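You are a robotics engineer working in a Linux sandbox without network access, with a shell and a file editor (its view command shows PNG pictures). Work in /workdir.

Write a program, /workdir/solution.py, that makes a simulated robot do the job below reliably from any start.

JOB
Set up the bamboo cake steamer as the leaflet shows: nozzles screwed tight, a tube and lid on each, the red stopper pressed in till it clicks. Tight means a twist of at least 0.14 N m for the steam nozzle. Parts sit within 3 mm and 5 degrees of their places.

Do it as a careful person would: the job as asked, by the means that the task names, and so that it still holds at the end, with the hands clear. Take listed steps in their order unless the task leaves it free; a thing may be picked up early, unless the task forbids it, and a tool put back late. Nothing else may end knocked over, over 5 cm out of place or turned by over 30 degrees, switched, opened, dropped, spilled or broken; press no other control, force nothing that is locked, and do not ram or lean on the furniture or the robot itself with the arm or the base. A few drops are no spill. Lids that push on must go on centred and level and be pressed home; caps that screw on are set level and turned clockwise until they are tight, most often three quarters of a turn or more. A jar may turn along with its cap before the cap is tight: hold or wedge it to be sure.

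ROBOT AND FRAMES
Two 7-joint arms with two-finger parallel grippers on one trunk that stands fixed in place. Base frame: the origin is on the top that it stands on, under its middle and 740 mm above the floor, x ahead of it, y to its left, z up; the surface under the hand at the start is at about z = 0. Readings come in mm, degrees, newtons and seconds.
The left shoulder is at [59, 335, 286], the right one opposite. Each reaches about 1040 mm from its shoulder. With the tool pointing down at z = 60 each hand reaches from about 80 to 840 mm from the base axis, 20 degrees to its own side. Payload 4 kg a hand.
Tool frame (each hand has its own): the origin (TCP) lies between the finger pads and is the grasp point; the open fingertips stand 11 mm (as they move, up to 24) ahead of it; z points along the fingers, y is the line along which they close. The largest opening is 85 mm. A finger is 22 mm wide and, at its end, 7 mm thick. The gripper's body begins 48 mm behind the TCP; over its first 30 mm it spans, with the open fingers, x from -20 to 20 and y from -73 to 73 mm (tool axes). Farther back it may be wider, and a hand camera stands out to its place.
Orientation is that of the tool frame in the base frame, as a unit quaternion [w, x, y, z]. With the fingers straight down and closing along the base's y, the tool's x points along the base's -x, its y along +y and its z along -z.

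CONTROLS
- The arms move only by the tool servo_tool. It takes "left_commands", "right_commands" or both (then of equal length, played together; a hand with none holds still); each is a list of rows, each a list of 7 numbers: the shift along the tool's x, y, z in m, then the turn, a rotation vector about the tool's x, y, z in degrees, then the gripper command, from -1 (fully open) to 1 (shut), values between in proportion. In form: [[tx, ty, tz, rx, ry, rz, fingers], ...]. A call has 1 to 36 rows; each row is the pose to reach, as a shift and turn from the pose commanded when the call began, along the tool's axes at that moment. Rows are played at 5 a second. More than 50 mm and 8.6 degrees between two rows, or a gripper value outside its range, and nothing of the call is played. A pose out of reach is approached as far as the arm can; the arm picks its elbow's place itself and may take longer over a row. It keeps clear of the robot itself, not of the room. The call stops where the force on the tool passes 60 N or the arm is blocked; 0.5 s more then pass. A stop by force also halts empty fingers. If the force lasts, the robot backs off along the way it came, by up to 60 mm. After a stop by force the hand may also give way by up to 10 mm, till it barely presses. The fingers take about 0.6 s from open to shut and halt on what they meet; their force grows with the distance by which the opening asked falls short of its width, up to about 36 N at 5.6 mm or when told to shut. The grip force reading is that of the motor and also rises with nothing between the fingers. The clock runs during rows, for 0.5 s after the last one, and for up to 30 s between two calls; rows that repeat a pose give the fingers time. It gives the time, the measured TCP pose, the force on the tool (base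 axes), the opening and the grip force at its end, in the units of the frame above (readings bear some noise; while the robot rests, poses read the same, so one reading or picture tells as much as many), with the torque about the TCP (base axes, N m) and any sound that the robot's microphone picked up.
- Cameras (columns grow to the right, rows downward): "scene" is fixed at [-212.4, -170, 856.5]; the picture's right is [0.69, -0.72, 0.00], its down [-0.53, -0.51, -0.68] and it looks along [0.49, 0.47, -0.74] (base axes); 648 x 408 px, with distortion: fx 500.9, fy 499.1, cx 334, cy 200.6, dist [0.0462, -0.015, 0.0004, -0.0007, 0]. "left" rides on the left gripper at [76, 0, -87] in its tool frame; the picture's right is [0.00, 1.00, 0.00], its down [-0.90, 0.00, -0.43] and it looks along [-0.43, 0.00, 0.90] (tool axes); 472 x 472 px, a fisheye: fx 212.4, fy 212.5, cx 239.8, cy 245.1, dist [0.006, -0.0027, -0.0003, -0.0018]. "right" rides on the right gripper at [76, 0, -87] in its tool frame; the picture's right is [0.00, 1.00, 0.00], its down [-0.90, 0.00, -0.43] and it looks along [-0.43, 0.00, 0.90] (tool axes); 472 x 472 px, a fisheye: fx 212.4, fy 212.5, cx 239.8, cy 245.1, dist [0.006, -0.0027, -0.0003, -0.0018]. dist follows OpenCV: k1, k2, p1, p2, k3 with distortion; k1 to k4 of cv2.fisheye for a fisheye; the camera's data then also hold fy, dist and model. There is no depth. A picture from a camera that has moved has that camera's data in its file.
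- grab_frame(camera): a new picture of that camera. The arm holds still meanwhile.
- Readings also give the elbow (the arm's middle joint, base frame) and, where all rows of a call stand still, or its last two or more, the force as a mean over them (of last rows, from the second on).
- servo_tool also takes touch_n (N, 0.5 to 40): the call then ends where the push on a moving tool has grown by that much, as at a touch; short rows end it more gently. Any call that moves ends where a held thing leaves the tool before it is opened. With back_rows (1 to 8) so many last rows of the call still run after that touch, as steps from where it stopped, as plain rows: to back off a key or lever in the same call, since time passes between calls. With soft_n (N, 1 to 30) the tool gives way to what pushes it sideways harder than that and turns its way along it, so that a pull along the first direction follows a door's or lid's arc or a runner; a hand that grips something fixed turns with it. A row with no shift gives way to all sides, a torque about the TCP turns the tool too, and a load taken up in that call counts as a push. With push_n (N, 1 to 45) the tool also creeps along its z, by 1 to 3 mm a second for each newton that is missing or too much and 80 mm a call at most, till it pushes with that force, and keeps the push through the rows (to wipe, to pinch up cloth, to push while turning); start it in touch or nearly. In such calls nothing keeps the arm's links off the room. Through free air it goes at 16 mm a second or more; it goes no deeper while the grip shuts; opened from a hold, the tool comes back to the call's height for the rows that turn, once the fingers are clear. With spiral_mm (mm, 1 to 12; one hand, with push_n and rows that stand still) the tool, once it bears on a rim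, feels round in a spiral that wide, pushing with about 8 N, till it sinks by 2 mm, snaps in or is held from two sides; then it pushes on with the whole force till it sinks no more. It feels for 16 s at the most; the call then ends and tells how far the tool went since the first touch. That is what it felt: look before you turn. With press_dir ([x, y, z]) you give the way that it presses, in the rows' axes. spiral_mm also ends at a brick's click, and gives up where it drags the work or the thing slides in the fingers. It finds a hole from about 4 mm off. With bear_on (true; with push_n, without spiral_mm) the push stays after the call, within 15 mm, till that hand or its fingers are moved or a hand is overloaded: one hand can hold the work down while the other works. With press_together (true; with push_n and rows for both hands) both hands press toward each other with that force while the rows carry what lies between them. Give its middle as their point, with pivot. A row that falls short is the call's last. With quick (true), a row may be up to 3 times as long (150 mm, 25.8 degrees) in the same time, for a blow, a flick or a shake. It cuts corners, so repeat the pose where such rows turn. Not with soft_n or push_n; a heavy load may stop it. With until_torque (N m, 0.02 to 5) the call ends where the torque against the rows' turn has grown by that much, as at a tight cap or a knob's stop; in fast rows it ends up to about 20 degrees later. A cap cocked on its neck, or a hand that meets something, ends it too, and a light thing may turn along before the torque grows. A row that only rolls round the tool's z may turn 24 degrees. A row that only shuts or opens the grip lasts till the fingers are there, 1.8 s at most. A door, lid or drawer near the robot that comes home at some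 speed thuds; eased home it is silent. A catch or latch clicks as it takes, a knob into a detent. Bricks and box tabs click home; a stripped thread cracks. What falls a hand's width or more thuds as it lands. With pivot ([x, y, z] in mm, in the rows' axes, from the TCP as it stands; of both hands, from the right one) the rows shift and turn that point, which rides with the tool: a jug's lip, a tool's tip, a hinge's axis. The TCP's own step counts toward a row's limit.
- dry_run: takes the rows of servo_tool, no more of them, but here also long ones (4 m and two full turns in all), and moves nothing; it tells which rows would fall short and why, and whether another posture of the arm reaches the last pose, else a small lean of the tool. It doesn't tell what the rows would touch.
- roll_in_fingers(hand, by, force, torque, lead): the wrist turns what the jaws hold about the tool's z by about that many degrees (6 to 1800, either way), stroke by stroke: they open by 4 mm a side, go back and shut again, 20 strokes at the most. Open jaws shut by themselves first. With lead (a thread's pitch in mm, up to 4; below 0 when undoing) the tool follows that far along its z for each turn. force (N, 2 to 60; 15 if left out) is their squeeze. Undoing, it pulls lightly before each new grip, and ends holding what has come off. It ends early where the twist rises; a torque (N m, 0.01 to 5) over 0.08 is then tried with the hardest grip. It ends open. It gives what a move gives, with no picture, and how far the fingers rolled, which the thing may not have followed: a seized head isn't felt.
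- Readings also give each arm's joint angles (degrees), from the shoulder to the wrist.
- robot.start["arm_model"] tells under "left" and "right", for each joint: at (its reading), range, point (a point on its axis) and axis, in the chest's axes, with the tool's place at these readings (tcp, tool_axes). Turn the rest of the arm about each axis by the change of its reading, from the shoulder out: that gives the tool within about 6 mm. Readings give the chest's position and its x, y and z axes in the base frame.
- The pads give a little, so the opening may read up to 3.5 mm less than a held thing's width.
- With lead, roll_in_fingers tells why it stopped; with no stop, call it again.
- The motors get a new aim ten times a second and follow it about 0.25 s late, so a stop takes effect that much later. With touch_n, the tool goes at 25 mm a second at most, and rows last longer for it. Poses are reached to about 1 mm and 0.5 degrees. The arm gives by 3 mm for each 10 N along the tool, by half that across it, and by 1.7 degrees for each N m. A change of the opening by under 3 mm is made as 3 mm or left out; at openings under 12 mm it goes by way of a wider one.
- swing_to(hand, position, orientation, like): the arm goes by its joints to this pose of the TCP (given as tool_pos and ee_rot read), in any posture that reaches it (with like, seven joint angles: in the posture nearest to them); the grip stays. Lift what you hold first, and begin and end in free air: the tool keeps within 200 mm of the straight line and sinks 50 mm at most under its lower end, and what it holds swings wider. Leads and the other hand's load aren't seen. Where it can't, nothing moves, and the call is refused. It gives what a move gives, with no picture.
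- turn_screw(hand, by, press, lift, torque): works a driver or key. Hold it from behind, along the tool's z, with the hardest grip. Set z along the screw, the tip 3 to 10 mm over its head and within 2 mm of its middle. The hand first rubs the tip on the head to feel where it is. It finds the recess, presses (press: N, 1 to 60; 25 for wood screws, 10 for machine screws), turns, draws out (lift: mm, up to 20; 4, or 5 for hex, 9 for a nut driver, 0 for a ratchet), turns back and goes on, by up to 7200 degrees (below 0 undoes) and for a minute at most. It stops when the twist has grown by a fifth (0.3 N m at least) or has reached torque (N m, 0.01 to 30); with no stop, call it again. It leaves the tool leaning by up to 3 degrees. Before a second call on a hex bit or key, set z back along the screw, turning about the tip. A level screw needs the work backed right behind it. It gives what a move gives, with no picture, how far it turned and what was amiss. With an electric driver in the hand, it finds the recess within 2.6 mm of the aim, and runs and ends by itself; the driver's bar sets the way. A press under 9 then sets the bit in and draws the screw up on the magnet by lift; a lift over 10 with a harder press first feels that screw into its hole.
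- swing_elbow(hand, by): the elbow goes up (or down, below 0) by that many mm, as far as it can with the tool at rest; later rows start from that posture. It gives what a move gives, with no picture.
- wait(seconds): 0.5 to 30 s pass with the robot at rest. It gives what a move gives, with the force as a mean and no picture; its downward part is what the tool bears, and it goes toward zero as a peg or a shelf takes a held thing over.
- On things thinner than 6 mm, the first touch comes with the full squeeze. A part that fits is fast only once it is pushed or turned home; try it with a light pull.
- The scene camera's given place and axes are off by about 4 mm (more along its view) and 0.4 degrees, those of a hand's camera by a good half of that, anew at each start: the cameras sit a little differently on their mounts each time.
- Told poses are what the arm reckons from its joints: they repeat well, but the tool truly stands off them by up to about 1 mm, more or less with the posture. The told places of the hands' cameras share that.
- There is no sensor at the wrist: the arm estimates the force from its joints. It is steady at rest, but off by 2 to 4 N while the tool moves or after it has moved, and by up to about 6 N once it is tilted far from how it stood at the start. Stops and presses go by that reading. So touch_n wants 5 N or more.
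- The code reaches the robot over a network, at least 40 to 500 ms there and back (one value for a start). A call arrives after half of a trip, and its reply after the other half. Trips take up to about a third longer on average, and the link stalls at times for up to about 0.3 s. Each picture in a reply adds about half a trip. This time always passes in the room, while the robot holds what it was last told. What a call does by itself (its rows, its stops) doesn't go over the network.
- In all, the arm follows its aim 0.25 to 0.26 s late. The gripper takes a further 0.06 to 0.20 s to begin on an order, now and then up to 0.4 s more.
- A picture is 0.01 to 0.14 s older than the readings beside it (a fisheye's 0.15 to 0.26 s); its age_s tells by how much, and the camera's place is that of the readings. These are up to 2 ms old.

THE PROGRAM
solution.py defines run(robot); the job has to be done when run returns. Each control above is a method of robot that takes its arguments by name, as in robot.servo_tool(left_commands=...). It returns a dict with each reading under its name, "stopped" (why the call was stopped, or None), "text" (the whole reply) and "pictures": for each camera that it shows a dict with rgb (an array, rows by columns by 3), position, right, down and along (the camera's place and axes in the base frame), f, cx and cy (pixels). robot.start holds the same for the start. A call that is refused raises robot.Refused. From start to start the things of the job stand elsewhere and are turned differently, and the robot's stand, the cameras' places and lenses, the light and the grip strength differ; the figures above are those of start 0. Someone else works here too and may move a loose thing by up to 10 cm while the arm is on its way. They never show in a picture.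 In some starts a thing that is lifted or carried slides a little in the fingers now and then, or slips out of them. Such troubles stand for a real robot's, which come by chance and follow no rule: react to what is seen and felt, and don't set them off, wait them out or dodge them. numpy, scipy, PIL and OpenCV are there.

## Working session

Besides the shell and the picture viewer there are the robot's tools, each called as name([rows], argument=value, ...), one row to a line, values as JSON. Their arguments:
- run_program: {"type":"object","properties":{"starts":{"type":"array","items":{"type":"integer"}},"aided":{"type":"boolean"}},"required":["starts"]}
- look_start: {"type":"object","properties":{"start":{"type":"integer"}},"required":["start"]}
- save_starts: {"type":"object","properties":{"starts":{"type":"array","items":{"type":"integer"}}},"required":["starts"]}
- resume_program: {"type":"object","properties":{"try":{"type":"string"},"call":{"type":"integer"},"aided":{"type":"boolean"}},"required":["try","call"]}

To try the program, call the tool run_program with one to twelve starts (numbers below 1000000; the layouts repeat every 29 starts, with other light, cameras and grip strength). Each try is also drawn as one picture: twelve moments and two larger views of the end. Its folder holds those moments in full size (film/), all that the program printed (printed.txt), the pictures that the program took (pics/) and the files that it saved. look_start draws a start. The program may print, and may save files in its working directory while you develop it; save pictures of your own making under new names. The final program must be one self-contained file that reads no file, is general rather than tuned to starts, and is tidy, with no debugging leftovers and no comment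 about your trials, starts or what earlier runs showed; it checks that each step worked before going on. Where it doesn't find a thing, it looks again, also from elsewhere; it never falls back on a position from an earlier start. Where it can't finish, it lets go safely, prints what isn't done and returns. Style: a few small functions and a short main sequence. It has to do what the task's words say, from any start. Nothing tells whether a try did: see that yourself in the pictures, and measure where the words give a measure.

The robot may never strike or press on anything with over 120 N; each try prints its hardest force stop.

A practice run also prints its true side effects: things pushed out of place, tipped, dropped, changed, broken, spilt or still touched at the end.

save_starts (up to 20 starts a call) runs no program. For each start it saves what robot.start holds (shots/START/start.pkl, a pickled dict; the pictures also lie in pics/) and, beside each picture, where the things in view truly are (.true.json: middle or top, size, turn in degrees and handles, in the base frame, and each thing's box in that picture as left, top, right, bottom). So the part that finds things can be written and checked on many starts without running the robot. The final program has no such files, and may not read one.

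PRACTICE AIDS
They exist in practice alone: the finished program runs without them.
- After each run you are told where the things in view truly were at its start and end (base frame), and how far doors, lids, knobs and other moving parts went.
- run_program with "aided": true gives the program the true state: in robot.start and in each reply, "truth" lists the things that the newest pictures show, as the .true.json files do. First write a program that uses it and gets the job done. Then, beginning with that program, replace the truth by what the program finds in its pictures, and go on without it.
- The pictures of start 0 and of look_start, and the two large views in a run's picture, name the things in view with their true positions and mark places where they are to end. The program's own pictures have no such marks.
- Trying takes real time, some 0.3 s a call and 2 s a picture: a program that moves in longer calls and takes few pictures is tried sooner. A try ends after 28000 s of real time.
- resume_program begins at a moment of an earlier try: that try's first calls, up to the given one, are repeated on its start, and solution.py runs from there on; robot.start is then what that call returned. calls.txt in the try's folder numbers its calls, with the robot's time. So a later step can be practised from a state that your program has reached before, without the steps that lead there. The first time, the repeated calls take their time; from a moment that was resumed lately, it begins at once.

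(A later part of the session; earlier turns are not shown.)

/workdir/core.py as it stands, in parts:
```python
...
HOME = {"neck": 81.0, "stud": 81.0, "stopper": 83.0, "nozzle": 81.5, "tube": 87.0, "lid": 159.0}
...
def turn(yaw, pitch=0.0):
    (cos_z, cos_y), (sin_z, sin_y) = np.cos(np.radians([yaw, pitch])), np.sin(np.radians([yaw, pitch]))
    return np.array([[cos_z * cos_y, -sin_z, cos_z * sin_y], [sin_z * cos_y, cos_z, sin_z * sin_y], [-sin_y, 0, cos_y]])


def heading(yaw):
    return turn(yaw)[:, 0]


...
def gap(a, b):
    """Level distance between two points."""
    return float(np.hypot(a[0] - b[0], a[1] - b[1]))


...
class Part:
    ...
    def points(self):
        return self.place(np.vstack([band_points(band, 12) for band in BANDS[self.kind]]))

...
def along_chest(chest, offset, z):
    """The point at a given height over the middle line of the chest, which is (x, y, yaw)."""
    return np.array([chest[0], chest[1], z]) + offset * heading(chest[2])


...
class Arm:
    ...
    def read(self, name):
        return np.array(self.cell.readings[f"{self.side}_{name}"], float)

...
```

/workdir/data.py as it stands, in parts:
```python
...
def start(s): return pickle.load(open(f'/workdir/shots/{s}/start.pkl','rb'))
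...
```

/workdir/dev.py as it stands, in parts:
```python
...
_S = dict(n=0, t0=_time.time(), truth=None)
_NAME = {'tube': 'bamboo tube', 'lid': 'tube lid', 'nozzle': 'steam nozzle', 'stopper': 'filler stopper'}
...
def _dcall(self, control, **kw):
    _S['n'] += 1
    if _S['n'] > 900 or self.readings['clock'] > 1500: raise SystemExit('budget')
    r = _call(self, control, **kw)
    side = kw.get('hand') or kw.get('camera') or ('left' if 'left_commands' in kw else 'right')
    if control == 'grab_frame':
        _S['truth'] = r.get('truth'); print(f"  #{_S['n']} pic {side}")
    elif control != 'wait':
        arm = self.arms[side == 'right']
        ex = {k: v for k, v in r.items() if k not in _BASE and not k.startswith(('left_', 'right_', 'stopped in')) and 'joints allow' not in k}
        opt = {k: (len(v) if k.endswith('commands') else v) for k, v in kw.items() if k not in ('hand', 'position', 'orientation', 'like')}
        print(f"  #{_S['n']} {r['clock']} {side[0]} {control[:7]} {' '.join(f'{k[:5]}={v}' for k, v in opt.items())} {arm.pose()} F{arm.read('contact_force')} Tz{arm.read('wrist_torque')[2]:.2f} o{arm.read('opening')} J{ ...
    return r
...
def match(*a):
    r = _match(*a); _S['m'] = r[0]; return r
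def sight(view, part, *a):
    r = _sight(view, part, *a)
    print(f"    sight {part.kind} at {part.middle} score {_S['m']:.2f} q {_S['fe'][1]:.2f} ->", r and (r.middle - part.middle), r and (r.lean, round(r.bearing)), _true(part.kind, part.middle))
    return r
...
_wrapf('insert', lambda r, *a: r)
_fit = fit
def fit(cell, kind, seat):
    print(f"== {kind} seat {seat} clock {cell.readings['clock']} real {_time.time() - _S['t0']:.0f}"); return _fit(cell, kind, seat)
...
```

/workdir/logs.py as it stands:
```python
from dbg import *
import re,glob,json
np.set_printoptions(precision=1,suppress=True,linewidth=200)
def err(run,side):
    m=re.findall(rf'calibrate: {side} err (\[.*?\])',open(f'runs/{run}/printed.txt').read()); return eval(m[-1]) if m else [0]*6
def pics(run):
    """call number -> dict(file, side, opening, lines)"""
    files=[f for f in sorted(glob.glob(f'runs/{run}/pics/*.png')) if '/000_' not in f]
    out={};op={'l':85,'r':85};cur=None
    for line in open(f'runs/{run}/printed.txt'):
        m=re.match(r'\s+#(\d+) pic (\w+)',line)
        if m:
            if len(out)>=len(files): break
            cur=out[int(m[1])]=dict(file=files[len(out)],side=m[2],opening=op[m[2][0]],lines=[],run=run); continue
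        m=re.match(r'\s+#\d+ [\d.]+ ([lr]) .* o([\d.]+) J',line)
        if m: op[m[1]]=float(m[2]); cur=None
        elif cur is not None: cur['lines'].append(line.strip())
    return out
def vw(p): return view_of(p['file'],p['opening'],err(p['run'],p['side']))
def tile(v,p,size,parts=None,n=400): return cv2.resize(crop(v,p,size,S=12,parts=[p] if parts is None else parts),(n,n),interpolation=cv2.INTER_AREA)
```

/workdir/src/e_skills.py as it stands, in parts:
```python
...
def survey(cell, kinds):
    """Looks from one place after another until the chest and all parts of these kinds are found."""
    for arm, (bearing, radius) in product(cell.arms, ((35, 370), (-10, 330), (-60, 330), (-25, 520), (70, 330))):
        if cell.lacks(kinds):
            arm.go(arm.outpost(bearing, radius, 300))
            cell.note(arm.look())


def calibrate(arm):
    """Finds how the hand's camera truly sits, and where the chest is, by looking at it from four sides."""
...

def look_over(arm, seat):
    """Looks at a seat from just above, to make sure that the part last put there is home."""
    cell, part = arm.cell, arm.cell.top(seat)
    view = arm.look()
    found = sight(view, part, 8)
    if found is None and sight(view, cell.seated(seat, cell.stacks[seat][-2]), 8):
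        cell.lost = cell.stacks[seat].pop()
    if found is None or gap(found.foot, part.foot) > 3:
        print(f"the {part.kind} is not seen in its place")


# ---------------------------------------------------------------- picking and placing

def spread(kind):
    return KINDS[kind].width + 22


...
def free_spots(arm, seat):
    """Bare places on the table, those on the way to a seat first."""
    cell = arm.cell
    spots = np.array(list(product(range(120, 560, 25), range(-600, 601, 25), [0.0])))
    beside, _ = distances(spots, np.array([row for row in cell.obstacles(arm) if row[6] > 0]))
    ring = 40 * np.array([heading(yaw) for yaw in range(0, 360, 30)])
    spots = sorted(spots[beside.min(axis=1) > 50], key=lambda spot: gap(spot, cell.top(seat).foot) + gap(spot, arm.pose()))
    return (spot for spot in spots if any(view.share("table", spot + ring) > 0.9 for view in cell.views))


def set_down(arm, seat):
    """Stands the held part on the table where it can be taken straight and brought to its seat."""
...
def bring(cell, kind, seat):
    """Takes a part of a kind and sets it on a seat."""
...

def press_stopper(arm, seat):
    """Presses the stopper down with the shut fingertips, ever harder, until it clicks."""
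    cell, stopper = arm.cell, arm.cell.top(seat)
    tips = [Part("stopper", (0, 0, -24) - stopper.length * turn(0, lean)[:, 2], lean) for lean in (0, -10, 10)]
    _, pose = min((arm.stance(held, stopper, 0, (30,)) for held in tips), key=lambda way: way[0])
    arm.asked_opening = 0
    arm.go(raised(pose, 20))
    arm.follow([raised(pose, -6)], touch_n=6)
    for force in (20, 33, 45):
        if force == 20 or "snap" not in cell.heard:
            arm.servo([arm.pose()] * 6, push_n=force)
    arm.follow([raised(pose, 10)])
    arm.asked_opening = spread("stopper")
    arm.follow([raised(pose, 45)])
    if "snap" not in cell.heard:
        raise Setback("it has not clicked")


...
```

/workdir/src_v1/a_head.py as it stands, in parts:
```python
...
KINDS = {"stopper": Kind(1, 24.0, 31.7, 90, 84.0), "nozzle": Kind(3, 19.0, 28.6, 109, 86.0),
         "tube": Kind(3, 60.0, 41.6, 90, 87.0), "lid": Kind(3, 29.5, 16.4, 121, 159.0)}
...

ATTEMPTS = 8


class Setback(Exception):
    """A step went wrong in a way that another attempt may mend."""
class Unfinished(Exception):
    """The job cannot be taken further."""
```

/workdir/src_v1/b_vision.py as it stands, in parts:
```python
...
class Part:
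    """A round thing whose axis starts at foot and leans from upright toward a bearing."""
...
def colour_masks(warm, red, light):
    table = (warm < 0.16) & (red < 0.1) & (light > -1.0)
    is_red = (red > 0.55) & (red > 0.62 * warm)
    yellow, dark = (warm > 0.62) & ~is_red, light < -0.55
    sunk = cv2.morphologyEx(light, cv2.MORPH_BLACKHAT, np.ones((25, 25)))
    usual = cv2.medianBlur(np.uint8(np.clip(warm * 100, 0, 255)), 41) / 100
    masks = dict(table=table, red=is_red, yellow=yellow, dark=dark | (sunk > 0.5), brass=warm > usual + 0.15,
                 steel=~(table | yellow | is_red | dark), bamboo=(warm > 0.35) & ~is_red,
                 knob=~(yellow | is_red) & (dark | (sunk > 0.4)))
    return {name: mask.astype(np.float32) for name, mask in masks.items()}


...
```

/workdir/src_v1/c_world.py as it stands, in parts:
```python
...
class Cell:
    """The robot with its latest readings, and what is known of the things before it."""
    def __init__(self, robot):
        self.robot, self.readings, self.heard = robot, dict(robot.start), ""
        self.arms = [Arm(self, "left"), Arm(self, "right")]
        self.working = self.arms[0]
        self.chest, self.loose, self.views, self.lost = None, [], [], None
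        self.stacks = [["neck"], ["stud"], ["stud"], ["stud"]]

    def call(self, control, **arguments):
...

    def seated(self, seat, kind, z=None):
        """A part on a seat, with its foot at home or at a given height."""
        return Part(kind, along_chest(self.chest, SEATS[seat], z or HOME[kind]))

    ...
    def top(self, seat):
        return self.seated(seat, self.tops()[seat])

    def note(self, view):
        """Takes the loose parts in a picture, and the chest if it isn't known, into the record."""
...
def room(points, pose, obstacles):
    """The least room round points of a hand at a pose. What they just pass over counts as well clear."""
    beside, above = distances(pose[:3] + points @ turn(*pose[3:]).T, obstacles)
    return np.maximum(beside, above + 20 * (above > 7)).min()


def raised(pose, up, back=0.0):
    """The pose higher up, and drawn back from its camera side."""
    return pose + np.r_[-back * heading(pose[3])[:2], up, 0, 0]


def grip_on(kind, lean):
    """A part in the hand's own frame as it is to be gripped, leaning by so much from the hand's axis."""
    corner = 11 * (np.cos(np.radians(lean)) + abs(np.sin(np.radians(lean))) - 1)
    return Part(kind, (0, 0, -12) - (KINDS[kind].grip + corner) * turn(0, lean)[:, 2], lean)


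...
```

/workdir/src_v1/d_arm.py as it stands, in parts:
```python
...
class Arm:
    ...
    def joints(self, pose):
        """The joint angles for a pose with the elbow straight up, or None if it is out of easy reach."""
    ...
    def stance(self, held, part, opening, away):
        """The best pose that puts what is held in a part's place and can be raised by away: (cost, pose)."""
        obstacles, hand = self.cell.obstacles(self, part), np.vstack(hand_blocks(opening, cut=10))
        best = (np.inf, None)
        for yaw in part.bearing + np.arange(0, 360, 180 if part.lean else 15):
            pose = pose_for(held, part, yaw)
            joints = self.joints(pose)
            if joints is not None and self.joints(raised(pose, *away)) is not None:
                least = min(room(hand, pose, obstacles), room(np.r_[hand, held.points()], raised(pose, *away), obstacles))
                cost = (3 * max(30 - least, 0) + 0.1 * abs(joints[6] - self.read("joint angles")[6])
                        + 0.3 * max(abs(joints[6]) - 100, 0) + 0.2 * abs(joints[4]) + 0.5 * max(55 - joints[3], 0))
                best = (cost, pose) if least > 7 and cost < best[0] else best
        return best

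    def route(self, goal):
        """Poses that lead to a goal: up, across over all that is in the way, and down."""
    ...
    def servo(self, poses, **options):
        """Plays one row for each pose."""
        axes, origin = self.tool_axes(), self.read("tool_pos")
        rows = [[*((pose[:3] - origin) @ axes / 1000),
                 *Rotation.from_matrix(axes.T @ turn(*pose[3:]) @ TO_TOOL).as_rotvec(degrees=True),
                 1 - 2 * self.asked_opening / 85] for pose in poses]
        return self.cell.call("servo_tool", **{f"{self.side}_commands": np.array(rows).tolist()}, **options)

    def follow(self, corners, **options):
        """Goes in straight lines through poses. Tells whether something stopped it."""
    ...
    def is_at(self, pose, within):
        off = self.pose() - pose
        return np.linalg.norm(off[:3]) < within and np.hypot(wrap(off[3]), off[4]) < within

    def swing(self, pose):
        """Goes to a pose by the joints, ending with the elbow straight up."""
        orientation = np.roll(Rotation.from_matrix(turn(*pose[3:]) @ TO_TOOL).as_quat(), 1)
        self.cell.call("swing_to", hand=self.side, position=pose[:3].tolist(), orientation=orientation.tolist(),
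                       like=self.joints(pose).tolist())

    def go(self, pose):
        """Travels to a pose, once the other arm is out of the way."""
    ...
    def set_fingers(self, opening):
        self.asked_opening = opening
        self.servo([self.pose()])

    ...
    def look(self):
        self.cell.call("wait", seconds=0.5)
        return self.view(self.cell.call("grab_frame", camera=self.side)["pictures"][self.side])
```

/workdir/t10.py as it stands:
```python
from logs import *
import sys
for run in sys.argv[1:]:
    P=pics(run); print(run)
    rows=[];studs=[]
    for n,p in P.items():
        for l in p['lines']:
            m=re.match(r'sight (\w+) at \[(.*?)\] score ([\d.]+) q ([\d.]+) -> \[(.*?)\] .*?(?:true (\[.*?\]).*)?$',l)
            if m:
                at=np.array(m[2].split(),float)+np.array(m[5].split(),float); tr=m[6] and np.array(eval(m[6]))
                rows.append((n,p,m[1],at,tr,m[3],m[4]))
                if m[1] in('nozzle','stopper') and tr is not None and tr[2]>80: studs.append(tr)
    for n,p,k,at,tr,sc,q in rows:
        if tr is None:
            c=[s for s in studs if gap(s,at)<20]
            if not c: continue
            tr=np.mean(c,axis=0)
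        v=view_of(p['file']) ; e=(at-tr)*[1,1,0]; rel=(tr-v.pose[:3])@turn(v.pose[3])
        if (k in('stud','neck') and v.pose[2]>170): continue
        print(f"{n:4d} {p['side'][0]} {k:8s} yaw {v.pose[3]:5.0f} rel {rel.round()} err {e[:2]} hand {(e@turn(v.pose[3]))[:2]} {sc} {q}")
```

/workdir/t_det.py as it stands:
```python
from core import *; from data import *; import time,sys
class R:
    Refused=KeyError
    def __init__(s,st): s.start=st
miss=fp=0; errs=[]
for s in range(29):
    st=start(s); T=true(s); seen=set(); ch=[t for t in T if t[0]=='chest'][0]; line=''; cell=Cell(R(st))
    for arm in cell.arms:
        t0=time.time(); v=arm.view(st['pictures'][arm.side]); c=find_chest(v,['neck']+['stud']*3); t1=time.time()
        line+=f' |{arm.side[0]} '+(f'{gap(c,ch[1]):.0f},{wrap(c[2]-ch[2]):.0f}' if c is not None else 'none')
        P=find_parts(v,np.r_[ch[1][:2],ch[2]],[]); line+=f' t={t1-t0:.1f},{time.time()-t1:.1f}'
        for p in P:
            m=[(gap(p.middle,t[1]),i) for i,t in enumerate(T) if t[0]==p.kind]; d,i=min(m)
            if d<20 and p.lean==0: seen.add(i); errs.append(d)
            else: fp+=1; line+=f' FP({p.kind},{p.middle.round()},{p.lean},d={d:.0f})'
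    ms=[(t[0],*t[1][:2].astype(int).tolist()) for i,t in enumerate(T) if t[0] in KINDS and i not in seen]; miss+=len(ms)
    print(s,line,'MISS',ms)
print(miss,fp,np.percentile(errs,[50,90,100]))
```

View /workdir/pics/t.png

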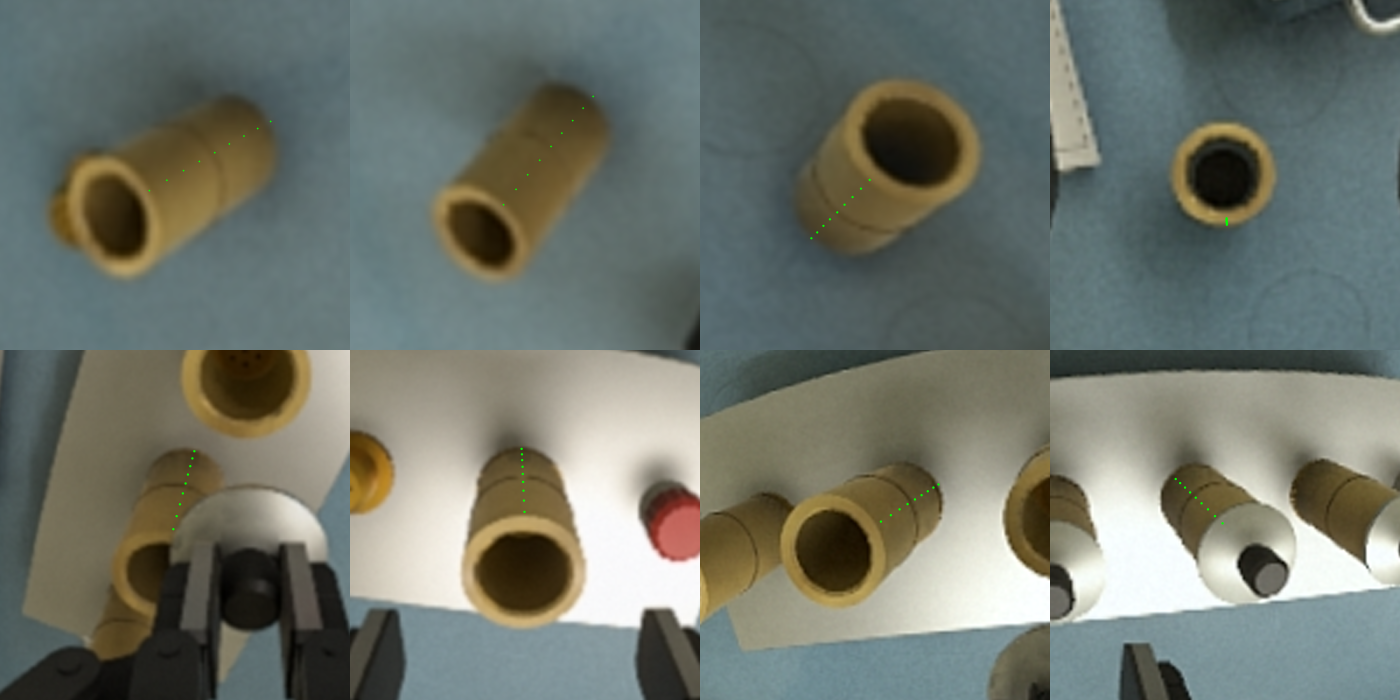

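```bash
cd /workdir
python3 - <<'EOF'
s=open('src/b_vision.py').read()
s=s.replace("""    yellow, dark = (warm > 0.62) & ~is_red, light < -0.55
""","""    yellow, dark = ((warm > 0.62) | (warm - red > 0.27) & (light > 0.25)) & ~is_red, light < -0.55
""")
open('src/b_vision.py','w').write(s)
EOF
./build.sh dev.py; cat > t11.py <<'EOF'
from logs import *
import sys
for run in sys.argv[1:]:
    for n,p in pics(run).items():
        for l in p['lines']:
            m=re.match(r'sight (\w+) at \[(.*?)\] score',l)
            if m and len([x for x in p['lines'] if x.startswith('sight')])==1:
                at=np.array(m[2].split(),float)
                if at[2]<80 or any('slide' in x for x in p['lines']): continue
                v=vw(p); ks=('neck','stopper') if m[1] in('neck','stopper') else ('stud','nozzle','tube','lid')
                print(n,m[1],{k:(round(match(v,Part(k,(*at[:2],HOME[k])),6)[0],2),sight(v,Part(k,(*at[:2],HOME[k])),6) is not None) for k in ks})
EOF
python3 t11.py 012_start24 012_start3 | sed 's/np.float64//g'; timeout 500 python3 t_det.py | tail -4
```

```text
54 stopper {'neck': ((1.0), False), 'stopper': ((0.98), True)}
87 nozzle {'stud': ((0.89), True), 'nozzle': ((0.98), True), 'tube': ((0.03), False), 'lid': ((0.0), False)}
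147 nozzle {'stud': ((0.87), False), 'nozzle': ((0.98), True), 'tube': ((0.0), False), 'lid': ((0.02), False)}
177 nozzle {'stud': ((0.71), True), 'nozzle': ((0.99), True), 'tube': ((0.09), False), 'lid': ((0.09), False)}
212 tube {'stud': ((0.07), False), 'nozzle': ((1.0), True), 'tube': ((0.97), True), 'lid': ((0.0), False)}
247 tube {'stud': ((0.26), False), 'nozzle': ((1.0), True), 'tube': ((0.99), True), 'lid': ((0.0), False)}
262 tube {'stud': ((0.06), False), 'nozzle': ((1.0), True), 'tube': ((0.99), True), 'lid': ((0.0), False)}
277 lid {'stud': ((1.0), True), 'nozzle': ((0.59), False), 'tube': ((0.38), False), 'lid': ((0.95), True)}
292 lid {'stud': ((1.0), False), 'nozzle': ((0.62), False), 'tube': ((0.39), False), 'lid': ((0.96), True)}
308 lid {'stud': ((1.0), False), 'nozzle': ((0.67), False), 'tube': ((0.38), False), 'lid': ((0.97), True)}
54 stopper {'neck': ((1.0), False), 'stopper': ((0.98), True)}
88 nozzle {'stud': ((0.71), True), 'nozzle': ((0.99), True), 'tube': ((0.04), False), 'lid': ((0.0), False)}
119 nozzle {'stud': ((0.93), True), 'nozzle': ((0.98), True), 'tube': ((0.04), False), 'lid': ((0.0), False)}
150 nozzle {'stud': ((0.7), True), 'nozzle': ((0.99), True), 'tube': ((0.03), False), 'lid': ((0.02), False)}
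165 tube {'stud': ((0.61), True), 'nozzle': ((1.0), True), 'tube': ((0.98), True), 'lid': ((0.0), False)}
215 tube {'stud': ((0.12), False), 'nozzle': ((1.0), True), 'tube': ((0.99), True), 'lid': ((0.0), False)}
247 tube {'stud': ((0.15), False), 'nozzle': ((1.0), True), 'tube': ((0.99), True), 'lid': ((0.0), False)}
262 lid {'stud': ((1.0), True), 'nozzle': ((0.61), False), 'tube': ((0.3), False), 'lid': ((0.99), True)}
277 lid {'stud': ((1.0), False), 'nozzle': ((0.62), False), 'tube': ((0.29), False), 'lid': ((0.79), True)}
292 lid {'stud': ((1.0), False), 'nozzle': ((0.63), False), 'tube': ((0.3), False), 'lid': ((0.81), True)}
26  |l none t=0.1,0.1 |r 5,-0 t=0.0,0.1 MISS [('lid', 200, 40)]
27  |l 3,0 t=0.1,0.1 |r 1,0 t=0.0,0.1 MISS [('tube', 236, 334), ('lid', 102, -14), ('nozzle', 248, 270)]
28  |l 5,0 t=0.1,0.2 |r 6,-0 t=0.1,0.1 MISS [('tube', 140, 162)]
32 0 [ 3.56207549  7.39514851 17.65673244]
```

```bash
cd /workdir; python3 - <<'EOF'
s=open('src/e_skills.py').read()
old=s[s.index('def look_over('):s.index('# ---------------------------------------------------------------- picking')]
new='''def look_over(arm, seat):
    """Looks at a seat from just above, and strikes from the record what is missing there."""
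    cell, view = arm.cell, arm.look()
    while len(cell.stacks[seat]) > 1 and match(view, cell.top(seat), 12)[0] < 0.3:
        cell.lost = cell.stacks[seat].pop()
        cell.done.discard((cell.lost, seat))


'''
s=s.replace(old,new)
s=s.replace('''    spots = sorted(spots[beside.min(axis=1) > 50], key=lambda spot: gap(spot, cell.top(seat).foot) + gap(spot, arm.pose()))
''','''    spots = spots[(beside.min(axis=1) > 50) & (cell.behind(spots) < 0)]
    spots = sorted(spots, key=lambda spot: gap(spot, cell.top(seat).foot) + gap(spot, arm.pose()))
''')
old=s[s.index('def press_stopper('):]
new='''def reach(cell, holds, part, opening, height):
    """Brings a hand to some height over a part on the chest. Gives its arm, and its pose at the part."""
    ways = [(*arm.stance(held, part, opening, (60,)), arm) for arm, held in product(cell.arms, holds)]
    _, pose, arm = min(ways, key=lambda way: way[0] + 200 * (way[2] is not cell.working))
    if pose is None:
        raise Unfinished(f"the {part.kind} is out of reach")
    arm.asked_opening = opening
    arm.go(raised(pose, height))
    return arm, pose


def press_stopper(cell, seat):
    """Presses the stopper down with the shut fingertips, ever harder, until it clicks."""
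    stopper = cell.top(seat)
    tips = [Part("stopper", (0, 0, -24) - stopper.length * turn(0, lean)[:, 2], lean) for lean in (0, -10, 10)]
    arm, pose = reach(cell, tips, stopper, 0, 20)
    arm.follow([raised(pose, -6)], touch_n=6)
    for force in (20, 33, 45):
        if force == 20 or "snap" not in cell.heard:
            arm.servo([arm.pose()] * 6, push_n=force)
    arm.follow([raised(pose, 10)])
    arm.asked_opening = spread("stopper")
    arm.follow([raised(pose, 45)])
    if "snap" not in cell.heard:
        raise Setback("it has not clicked")


def screw_nozzle(cell, seat):
    """Turns the nozzle on a seat clockwise until the twist rises to well over what counts as tight."""
    for _ in range(4):
        arm, pose = reach(cell, [grip_on("nozzle", 0)], cell.seated(seat, "nozzle", 87), spread("nozzle"), 30)
        if arm.follow([pose], touch_n=9):
            raise Setback("the fingers met something")
        reply = cell.call("roll_in_fingers", hand=arm.side, by=720, force=20, torque=TIGHT, lead=PITCH)
        arm.set_fingers(spread("nozzle"))
        if "rose to" in reply["text"]:
            arm.follow([raised(arm.pose(), 60)])
            return
        arm.follow([raised(arm.pose(), 30)])
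    raise Setback("it does not come tight")


# ---------------------------------------------------------------- the job

def look_round(cell):
    for arm in cell.arms:
        if not arm.is_at(arm.parking, 30):
            arm.swing(arm.parking)
    survey(cell, KINDS)
    if cell.chest is None:
        raise Setback("the chest is not found")
    for arm in cell.arms:
        calibrate(arm)


def fit(cell, kind, seat):
    """Brings a part of a kind to a seat, unless it is there already, and makes it fast."""
    if kind not in cell.stacks[seat]:
        bring(cell, kind, seat)
    if kind == "stopper":
        press_stopper(cell, seat)
    if kind == "nozzle":
        screw_nozzle(cell, seat)
    look_over(cell.working, seat)
    if kind not in cell.stacks[seat]:
        raise Setback("it is not on its seat")
    cell.done.add((kind, seat))


def inspect(cell):
    """Makes sure that each tube still stands with its lid on."""
    for seat in cell.studs()[::-1]:
        arm, _ = reach(cell, [grip_on("lid", 0)], cell.seated(seat, "lid"), spread("tube"), 60)
        look_over(arm, seat)


def stand_back(cell):
    """Puts down what is held and takes the hands away."""
    if cell.working.held:
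        set_down(cell.working, 0)
    cell.working.go(cell.working.parking)


def recover(cell):
    """After a setback: draws the working hand up and looks at what is below it."""
    arm = cell.working
    if not arm.held:
        arm.set_fingers(max(arm.read("opening"), 60))
    arm.follow([raised(arm.pose(), max(260 - arm.pose()[2], 0))])
    cell.note(arm.look())


def persist(cell, step, *arguments):
    """Takes a step, and takes it again after each setback. Tells whether it was done."""
    for attempt in range(ATTEMPTS):
        try:
            if attempt:
                recover(cell)
            step(cell, *arguments)
            return True
        except (Setback, Unfinished) as trouble:
            print(step.__name__, *arguments, "-", trouble)
            if isinstance(trouble, Unfinished):
                break
    return False


def run(robot):
    cell = Cell(robot)
    going = persist(cell, look_round)
    for _ in range(3):
        if going and cell.steps_left():
            going = all(persist(cell, fit, *step) for step in cell.steps_left()) and persist(cell, inspect)
    persist(cell, stand_back)
    for kind, seat in cell.steps_left():
        print(f"Not done: the {kind} on seat {seat}")
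'''
s=s.replace(old,new)
open('src/e_skills.py','w').write(s)

s=open('src/c_world.py').read()
s=s.replace('''        self.stacks = [["neck"], ["stud"], ["stud"], ["stud"]]
''','''        self.stacks, self.done = [["neck"], ["stud"], ["stud"], ["stud"]], set()
        for arm in self.arms:
            self.note(arm.view(robot.start["pictures"][arm.side]))
''')
s=s.replace('''    def seated(self, seat''','''    def studs(self):
        """The seats of the nozzles, from right to left."""
        return (1, 2, 3) if self.chest is None or heading(self.chest[2])[1] < 0 else (3, 2, 1)

    def steps_left(self):
        steps = [("stopper", 0), *product(("nozzle", "tube", "lid"), self.studs())]
        return [step for step in steps if step not in self.done]

    def behind(self, points):
        """How far points are beyond the middle line of the chest, on the side where the leaflet stands."""
        centre, across = along_chest(self.chest, 0, 0), heading(self.chest[2] + 90)
        return (points - centre) @ across * np.sign(across[0])

    def seated(self, seat''')
open('src/c_world.py','w').write(s)

s=open('src/d_arm.py').read()
old=s[s.index("                least = min(room(hand"):s.index("                best = (cost, pose)")]
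new='''                least = min(room(hand, pose, obstacles),
                            room(np.r_[hand, held.points()], raised(pose, *away), obstacles))
                beyond = self.cell.behind(pose[:3] + hand @ turn(*pose[3:]).T).max()
                cost = (3 * max(30 - least, 0) + max(beyond - 130, 0) + 0.5 * max(55 - joints[3], 0)
                        + 0.1 * abs(joints[6] - self.read("joint angles")[6])
                        + 0.3 * max(abs(joints[6]) - 100, 0) + 0.2 * abs(joints[4]))
'''
s=s.replace(old,new)
open('src/d_arm.py','w').write(s)
s=open('src/a_head.py').read()
s=s.replace('''ATTEMPTS = 8
''','''# The nozzles' thread pitch, and the twist (N m) to which they are screwed.
PITCH, TIGHT = 1.5, 0.25

ATTEMPTS = 10
''')
open('src/a_head.py','w').write(s)
d=open('dev.py').read()
d=d.replace("> 900 or self.readings['clock'] > 1500","> 900 or self.readings['clock'] > 1800")
d=d.replace("{(r['stopped'] or '')[:90]}","{'TOUCH' if 'changed by as much' in (r['stopped'] or '') else (r['stopped'] or '')[:110]}")
d=d.replace("_fit = fit\ndef fit(cell, kind, seat):","_fit = fit\ndef fit(cell, kind, seat):")
d=d.replace("        _S['truth'] = r.get('truth'); print(f\"  #{_S['n']} pic {side}\")","        _S['truth'] = r.get('truth'); print(f\"  #{_S['n']} pic {side}\", *[f\"ODD {t['name']} {t['centre']} tilt {t['tilt']}\" for t in _S['truth'] or [] if t['tilt'] > 8 and t['name'] in _NAME.values()])")
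open('dev.py','w').write(d)
EOF
./build.sh dev.py; cat t_plan.py; timeout 550 python3 t_plan.py | cut -c1-220
```

```text
from core import *; from data import *; import time,sys
np.set_printoptions(precision=0,suppress=True)
class R:
    Refused=KeyError
    def __init__(s,st): s.start=st
for s in range(29):
    st=start(s); T=true(s); ch=[t for t in T if t[0]=='chest'][0]; cell=Cell(R(st)); cell.chest=np.r_[ch[1][:2],ch[2]]
    cell.loose=[Part.resting(k,c) for k,c,y in T if k in KINDS]; cell.views=[a.view(st['pictures'][a.side]) for a in cell.arms]
    studs = sorted((1, 2, 3), key=lambda seat: cell.top(seat).foot[1]); line=''; t0=time.time()
    for kind, seat in [("stopper", 0), *product(("nozzle", "tube", "lid"), studs)]:
        P=sorted((p for p in cell.loose if p.kind==kind),key=lambda p:p.middle[1])
        if not P: line+=' ??'; cell.stacks[seat].append(kind); continue
        part=P[0]; cost,arm,held,pose=best_grip(cell,part,seat,(0, -10, 10, -20, 20, -30, 30, -40, 40, 50))
        cell.forget(part)
        if arm is None: line+=f' NONE({kind},{part.middle})'
        else:
            line+=f' {arm.side[0]}{held.lean or ""}'+(f'[{cost:.0f}]' if cost>70 and cost<300 else '')
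            if seat_stance(arm,held,seat)[1] is None:
                cell.readings[arm.side+'_tool_pos']=pose[:3]
                for n,spot in enumerate(free_spots(arm,seat)):
                    p=Part(kind,spot); c,_=arm.stance(held,p,spread(kind),(60,))
                    if c<80 and best_grip(cell,p,seat,(0,-10,10))[0]<200: line+=f'->{spot[:2]}'; break
                else: line+='->NOSPOT'
        cell.stacks[seat].append(kind)
    print(s,line,f'{time.time()-t0:.1f}s')
0  r l l-20->[395. 525.] l-10 r l l r l-10 r-10->[195. 150.] 5.0s
1  l r l r r l r-20->[220. 325.] l l r 3.5s
2  l l l l-30->[245. 425.] r r10[141] l[92] l l l 3.4s
3  r l l r l10 r l l l l 3.1s
4  r l r r r l l r l l 3.1s
5  l r r l r r-10[111] l r r l-20->[295. 350.] 3.1s
6  r-10 l l l-10 r r r10[104] l-20->[ 120. -200.] l l 3.0s
7  r l r r r l l r r l 3.3s
8  r l-20->[ 195. -225.] l l r l l[86] r l l-30->[195. 325.] 3.3s
9  l l10[76] l r r l r r l l[89] 3.2s
10  r l[77] l l r l l l l l 3.6s
11  r r l r l l r r r-20->[ 270. -325.] l 3.5s
12  l r r r-10[113] r l-10 l-30->[270. 325.] r l l 3.3s
13  r r r l l-10 l[88] r l l[70] r 3.3s
14  l l r l-10 r l l l l l-10 3.4s
15  r l10 l r r l l l10 l l 3.3s
16  l l10 l l r r-10[135] l-10 l l l 3.0s
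17  l l r r r l l l l l 3.2s
18  l l r l l l r r r r 3.0s
19  r l r-10[116] l-10 r r l r l l 3.2s
20  l r l r r l l-20->[295. 325.] l-10[111] l l 3.4s
21  r r-10[103] l r l l l r l l 3.0s
22  r-10 l r l r[102] l l-30->[270. 300.] l l l 2.8s
23  r-10 r l r r r r r l-10[104] r 2.7s
24  r l l l r l-20->[320. 300.] l l l l 2.9s
25  l-10[141] l[189] l[235] l-10[130] l[175] l l-10[285] r-10->NOSPOT l[130] l[191] 2.7s
26  r l r l r r-10[95] l r r l 2.8s
27  r l l r r l r r-10 l NONE(lid,[102. -14.  17.]) 2.8s
28  r r l l r r l l l r 3.2s
```

run_program(starts=[29,30,31,34,35,37,38,41,45,50,54,56], aided=true)

```text
start 29: the program ran to its end; ended at 861 s after 320 calls; force stops 0; side effects: none; picture: runs/013_start29/film.png
truly, at the start (base frame, mm): steam chest middle [375.0, 278.0, 48.0], turned -96.0 degrees; bamboo tube middle [310.0, 564.0, 40.0], turned -14.0 degrees; tube lid middle [58.0, 142.0, 17.0], turned 155.0 degrees; bamboo tube middle [490.0, 523.0, 40.0], turned -115.0 degrees; tube lid middle [129.0, 208.0, 17.0], turned 79.0 degrees; bamboo tube middle [250.0, -38.0, 40.0], turned 17.0 degrees; tube lid middle [212.0, 146.0, 17.0], turned 20.0 degrees; steam nozzle middle [215.0, 427.0, 14.0], turned -8.0 degrees; steam nozzle middle [339.0, -49.0, 14.0], turned -117.0 degrees; steam nozzle middle [197.0, 526.0, 14.0], turned -176.0 degrees; filler stopper middle [202.0, 228.0, 15.0], turned -145.0 degrees; leaflet middle [642.0, 204.0, 133.0], turned -105.0 degrees
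truly, at the end (base frame, mm): steam chest middle [375.0, 278.0, 48.0], turned -96.0 degrees; bamboo tube middle [387.0, 390.0, 126.0], turned -59.0 degrees; tube lid middle [368.0, 226.0, 175.0], turned 109.0 degrees; bamboo tube middle [378.0, 308.0, 126.0], turned -145.0 degrees; tube lid middle [388.0, 390.0, 175.0], turned -101.0 degrees; bamboo tube middle [369.0, 226.0, 126.0], turned 76.0 degrees; tube lid middle [378.0, 308.0, 175.0], turned -9.0 degrees; steam nozzle middle [378.0, 308.0, 95.0], turned -114.0 degrees; steam nozzle middle [369.0, 226.0, 95.0], turned -129.0 degrees; steam nozzle middle [387.0, 389.0, 95.0], turned 83.0 degrees; filler stopper middle [361.0, 153.0, 98.0], turned -146.0 degrees; grated palm sugar jar middle [710.0, 620.0, 55.0], turned -96.0 degrees
 98  -4  74   4]  {'right hand out of reach, approached as far as the arm can': 'row 1'}
  #295 824.8 l servo_t left_=17 [221.6 199.2 116.7 -44.7  10.2] F[ 1.6  1.3 -0.7] Tz0.14 o38.4 J[ 24  16 -19 135   8  41  -5]  
  #297 pic left
    find_parts: [('lid', 220, 201)] cpu 0.0
    sight lid at [220.4 200.7  17. ] score 0.95 q 0.80 -> [-0.2  0.2  0. ] (0.0, -1) true [220.0, 200.0, 17.0] tilt 0 z [0.0, 34.0]
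  #298 830.3 l servo_t left_=3 touch=9 [221.1 199.7  42.7 -45.1  10.2] F[ 1.8 -1.5 -0.6] Tz0.02 o38.4 J[ 31  29 -12 140  17  22 -13]  
  #299 831.6 l servo_t left_=1 [221.8 199.3  43.  -45.1  10.1] F[ 1.4 -1.2 -0.8] Tz0.14 o16.8 J[ 31  29 -12 140  17  22 -13]  
  #300 834.7 l servo_t left_=12 [366.1 428.4 231.2 -60.    9.9] F[-1.   0.1 -0.5] Tz-0.01 o16.8 J[-12  10  -4 112  11  62  63]  
  #302 pic left
    sight tube at [387.1 390.1 127. ] score 0.98 q 1.00 -> [0.  0.3 0. ] (0.0, 44) true [387.0, 390.0, 126.0] tilt 0 z [86.0, 166.0]
    slide: slid 0.5 values [0.5 5.1] q 0.76 held [  5.3   0.  -42.7] -10 model [364.8 430.  205.3] true [365.0, 429.0, 205.0] tilt 0 z [188.0, 222.0] cpu 0.0
  #303 837.4 l servo_t left_=2 [387.8 388.1 217.  -60.    9.9] F[ 0.6  0.9 -1.1] Tz0.08 o16.8 J[ -7  13  -6 111  11  62  55]  
  #304 838.4 l servo_t left_=1 [388.5 388.8 216.7 -60.    9.9] F[ 0.9  0.9 -0.5] Tz0.01 o16.8 J[ -7  13  -6 111  11  62  55]  
  #305 840.2 l servo_t left_=1 touch=7 [388.6 388.4 201.2 -60.    9.9] F[0.7 0.  0.1] Tz0.02 o16.8 J[ -7  14  -6 112  12  59  54] TOUCH 
    insert: True cpu 0.1
  #306 841.5 l servo_t left_=1 [388.5 388.4 201.1 -60.    9.9] F[ 0.7  0.1 -0.7] Tz0.02 o38.4 J[ -7  14  -6 112  12  59  54]  
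  #307 842.6 l servo_t left_=2 [388.  388.1 261.4 -60.    9.7] F[ 0.5  1.9 -0.8] Tz-0.12 o38.4 J[ -8  10  -6 106  10  70  57]  
  #309 pic left
  #310 846.1 l servo_t left_=4 [387.3 390.8 261.2 -60.1   0.2] F[ 1.2  1.1 -1.4] Tz0.00 o63.3 J[-14   7  -4 108   1  65  70]  
  #312 pic left
  #313 849.3 l servo_t left_=5 [379.1 308.2 260.8 -74.8   0.1] F[ 3.3 -0.4 -2. ] Tz-0.15 o63.3 J[ -7   5 -11 110   1  64  70]  
  #315 pic left
  #316 852.9 l servo_t left_=5 [368.5 226.9 260.3 -90.2   0.1] F[ 0.2  1.9 -2. ] Tz-0.05 o63.3 J[  2   6 -18 109   2  65  69]  
  #318 pic left
  #319 859.1 l servo_t left_=20 [365.1 500.1 297.8  19.3   0.1] F[ 1.3  0.5 -0.8] Tz0.04 o63.3 J[-22   7   9 101  -2  72  12]  
  #320 860.6 l servo_t left_=4 [362.6 542.5 299.4  34.7  -0. ] F[ 0.2 -1.3 -2.2] Tz0.17 o63.3 J[-24   9  13  98  -2  73   3]  
calls 320 real 1003

start 30: the program ran to its end; ended at 771 s after 266 calls; force stops 0; side effects: none; picture: runs/013_start30/film.png
truly, at the start (base frame, mm): steam chest middle [383.0, 41.0, 48.0], turned 96.0 degrees; bamboo tube middle [351.0, 297.0, 40.0], turned -45.0 degrees; tube lid middle [280.0, -229.0, 17.0], turned 73.0 degrees; bamboo tube middle [178.0, 380.0, 40.0], turned 3.0 degrees; tube lid middle [87.0, -153.0, 17.0], turned 135.0 degrees; bamboo tube middle [204.0, -101.0, 40.0], turned 85.0 degrees; tube lid middle [130.0, 30.0, 17.0], turned -103.0 degrees; steam nozzle middle [217.0, -30.0, 14.0], turned -150.0 degrees; steam nozzle middle [109.0, -79.0, 14.0], turned 94.0 degrees; steam nozzle middle [219.0, 78.0, 14.0], turned -117.0 degrees; filler stopper middle [346.0, -224.0, 15.0], turned 44.0 degrees; leaflet middle [618.0, 31.0, 133.0], turned -88.0 degrees; kopitiam cup middle [647.0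, -482.0, 33.0], turned -60.0 degrees
truly, at the end (base frame, mm): steam chest middle [383.0, 41.0, 48.0], turned 96.0 degrees; bamboo tube middle [386.0, 11.0, 126.0], turned -75.0 degrees; tube lid middle [395.0, -70.0, 175.0], turned 102.0 degrees; bamboo tube middle [377.0, 93.0, 126.0], turned -178.0 degrees; tube lid middle [386.0, 12.0, 175.0], turned -179.0 degrees; bamboo tube middle [395.0, -70.0, 126.0], turned 129.0 degrees; tube lid middle [378.0, 94.0, 175.0], turned -103.0 degrees; steam nozzle middle [386.0, 11.0, 95.0], turned -115.0 degrees; steam nozzle middle [395.0, -70.0, 95.0], turned 153.0 degrees; steam nozzle middle [378.0, 93.0, 95.0], turned -113.0 degrees; filler stopper middle [370.0, 166.0, 98.0], turned 89.0 degrees; coarse rice flour box middle [680.0, 550.0, 80.0], turned -82.0 degrees; kopitiam cup middle [647.0, -482.0, 33.0], turned -60.0 degrees; grated palm sugar jar middle [660.0, 420.0, 55.0], turned -96.0 degrees
5   0.2  -0.1] F[-0.2  1.5  0.9] Tz-0.13 o38.4 J[ 41  22  -4  88   2  70 -46]  
  #241 pic left
== lid seat 1 clock 727.8 real 891
    choose: lid [131.8  32.9  17. ] lean 0.0 left held lean 0 pose [131.8  32.9  41.5   0.    0. ] cpu 0.4
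  #242 731.7 l servo_t left_=10 [131.6  33.4 115.8   0.    0.1] F[0.2 0.9 0.5] Tz0.00 o38.4 J[ 67  18 -11 128   6  34 -83]  
  #244 pic left
    find_parts: [('lid', 130, 32)] cpu 0.1
    sight lid at [129.7  31.7  17. ] score 0.95 q 0.96 -> [-1.   0.2  0. ] (0.0, 0) true [130.0, 30.0, 17.0] tilt 0 z [0.0, 34.0]
  #245 737.7 l servo_t left_=3 touch=9 [128.9  32.1  41.7   0.    0.1] F[1.2 0.7 0.4] Tz0.00 o38.4 J[ 72  30  -6 132  10  18 -87]  
  #246 738.8 l servo_t left_=1 [128.9  32.1  41.9   0.   -0.2] F[0.4 1.  2.1] Tz-0.05 o16.3 J[ 72  30  -6 132  10  18 -88]  
  #247 741.5 l servo_t left_=9 [332.8  93.  229.8  -0.3  -0. ] F[-0.2  1.   0. ] Tz-0.11 o16.3 J[ 36  12  -6 108   1  60 -42]  
  #249 pic left
    sight tube at [376.5  93.7 127. ] score 0.99 q 0.94 -> [0.8 0.3 0. ] (0.0, -17) true [377.0, 93.0, 126.0] tilt 0 z [86.0, 166.0]
    slide: slid 1.1 values [1.1 5.5] q 0.64 held [ -0.4  -0.  -41.9] 0 model [332.   92.7 204.7] true [333.0, 93.0, 205.0] tilt 0 z [188.0, 222.0] cpu 0.0
  #250 744.8 l servo_t left_=2 [378.5  93.8 216.9   0.2  -0. ] F[-0.1  0.8  0.7] Tz-0.10 o16.3 J[ 33  18  -4 103   2  59 -38]  
  #251 745.9 l servo_t left_=1 [377.1  94.6 214.4   0.2   0.1] F[0.5 0.9 0. ] Tz-0.06 o16.3 J[ 33  18  -4 104   2  59 -38]  
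  #252 747.7 l servo_t left_=1 touch=7 [377.4  92.9 199.8  -0.3  -0. ] F[0.3 1.8 1. ] Tz-0.06 o16.3 J[ 33  19  -4 105   2  56 -38] TOUCH 
    insert: True cpu 0.1
  #253 749.2 l servo_t left_=1 [377.3  94.5 199.9  -0.3  -0. ] F[0.7 2.  1.3] Tz-0.05 o38.4 J[ 33  19  -4 105   2  56 -38]  
  #254 750.5 l servo_t left_=2 [377.7  93.8 260.7  -0.3  -0.1] F[-0.2  1.8  0.6] Tz-0.11 o38.4 J[ 33  15  -4  98   1  67 -37]  
  #256 pic left
  #257 755.6 l servo_t left_=9 [377.1  94.1 260.5 -44.9  -0.1] F[0.6 0.7 1. ] Tz-0.10 o64.4 J[ 27  15 -12  98   4  67   5]  
  #259 pic left
  #260 759.5 l servo_t left_=5 [385.7  11.8 260.9 -45.3  -0.2] F[-0.3  0.9  0.6] Tz-0.13 o64.4 J[ 35  23 -13  87   6  70  -4]  
  #262 pic left
  #263 763.4 l servo_t left_=5 [395.1 -68.9 259.2 -44.8   0.4] F[-0.3  1.4  0.6] Tz-0.02 o64.4 J[ 42  32 -13  72   7  77 -10]  
  #265 pic left
  #266 770.4 l servo_t left_=20 [364.6 542.4 298.3  34.8   0.3] F[0.8 0.5 0.2] Tz-0.19 o64.4 J[-15  10  24  98  -4  73   5]  
calls 266 real 930

start 31: the program ran to its end; ended at 913 s after 362 calls; force stops 0; side effects: none; picture: runs/013_start31/film.png
truly, at the start (base frame, mm): steam chest middle [423.0, 285.0, 48.0], turned 103.0 degrees; bamboo tube middle [501.0, 558.0, 40.0], turned 49.0 degrees; tube lid middle [298.0, -68.0, 17.0], turned -30.0 degrees; bamboo tube middle [177.0, 263.0, 40.0], turned -151.0 degrees; tube lid middle [523.0, -116.0, 17.0], turned 27.0 degrees; bamboo tube middle [220.0, -95.0, 40.0], turned -37.0 degrees; tube lid middle [405.0, 26.0, 17.0], turned 66.0 degrees; steam nozzle middle [99.0, 427.0, 14.0], turned -176.0 degrees; steam nozzle middle [258.0, -199.0, 14.0], turned 6.0 degrees; steam nozzle middle [294.0, 16.0, 14.0], turned 90.0 degrees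; filler stopper middle [111.0, 65.0, 15.0], turned -59.0 degrees; leaflet middle [675.0, 245.0, 133.0], turned -87.0 degrees
truly, at the end (base frame, mm): steam chest middle [423.0, 285.0, 48.0], turned 103.0 degrees; bamboo tube middle [412.0, 336.0, 126.0], turned -45.0 degrees; tube lid middle [430.0, 256.0, 175.0], turned 14.0 degrees; bamboo tube middle [430.0, 256.0, 126.0], turned 100.0 degrees; tube lid middle [447.0, 176.0, 175.0], turned 57.0 degrees; bamboo tube middle [447.0, 176.0, 126.0], turned 9.0 degrees; tube lid middle [411.0, 335.0, 175.0], turned 111.0 degrees; steam nozzle middle [448.0, 176.0, 95.0], turned 73.0 degrees; steam nozzle middle [430.0, 256.0, 95.0], turned 66.0 degrees; filler stopper middle [396.0, 408.0, 98.0], turned 16.0 degrees; grated palm sugar jar middle [710.0, 520.0, 55.0], turned -96.0 degrees; coarse rice flour box middle [730.0, 650.0, 80.0], turned -82.0 degrees
hoose: lid [403.5  24.9  17. ] lean 0.0 left held lean 0 pose [403.5  24.9  41.5 285.    0. ] cpu 0.4
  #337 877.0 l servo_t left_=10 [404.2  25.1 114.8 -74.9  -0.1] F[ 1.2 -1.   0.2] Tz0.11 o38.4 J[ 29  35 -19  99  14  48  21]  
  #339 pic left
    find_parts: [('lid', 403, 27)] cpu 0.0
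    sight lid at [403.4  26.6  17. ] score 0.94 q 0.84 -> [ 0.1 -0.5  0. ] (0.0, 0) true [405.0, 26.0, 17.0] tilt 0 z [0.0, 34.0]
  #340 882.5 l servo_t left_=3 touch=9 [403.3  26.1  41.8 -74.9   0. ] F[-0.3  0.4  0.4] Tz0.11 o38.4 J[ 31  42 -16 103  18  38  18]  
  #341 883.9 l servo_t left_=1 [403.6  26.7  41.9 -74.9   0. ] F[-1.   0.6  1. ] Tz0.14 o16.8 J[ 31  42 -16 103  18  38  18]  
  #342 887.6 l servo_t left_=14 [370.7 358.  231.6 -30.1  -0.2] F[-0.2  0.2  0.1] Tz0.14 o16.8 J[ -8   6  -3 116   1  58  34]  
  #344 pic left
    sight tube at [410.8 335.8 127. ] score 0.98 q 0.95 -> [-0.  0.  0.] (0.0, -19) true [412.0, 336.0, 126.0] tilt 0 z [86.0, 166.0]
    slide: slid 0.4 values [0.4 6.6] q 0.71 held [  0.5  -0.  -41.9] 0 model [371.4 357.4 206.7] true [372.0, 357.0, 207.0] tilt 1 z [189.0, 224.0] cpu 0.0
  #345 890.4 l servo_t left_=2 [410.4 335.4 216.3 -30.1   0.1] F[0.5 0.2 1.9] Tz0.13 o16.8 J[ -5  12  -4 111   1  57  30]  
  #346 891.4 l servo_t left_=1 [410.3 336.9 214.8 -30.    0.1] F[ 0.5 -0.7  1. ] Tz0.11 o16.8 J[ -5  12  -4 111   1  57  30]  
  #347 893.0 l servo_t left_=1 touch=7 [410.3 335.7 200.3 -30.   -0.2] F[0.7 0.7 1. ] Tz0.09 o16.8 J[ -4  13  -4 113   2  54  30] TOUCH 
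    insert: True cpu 0.1
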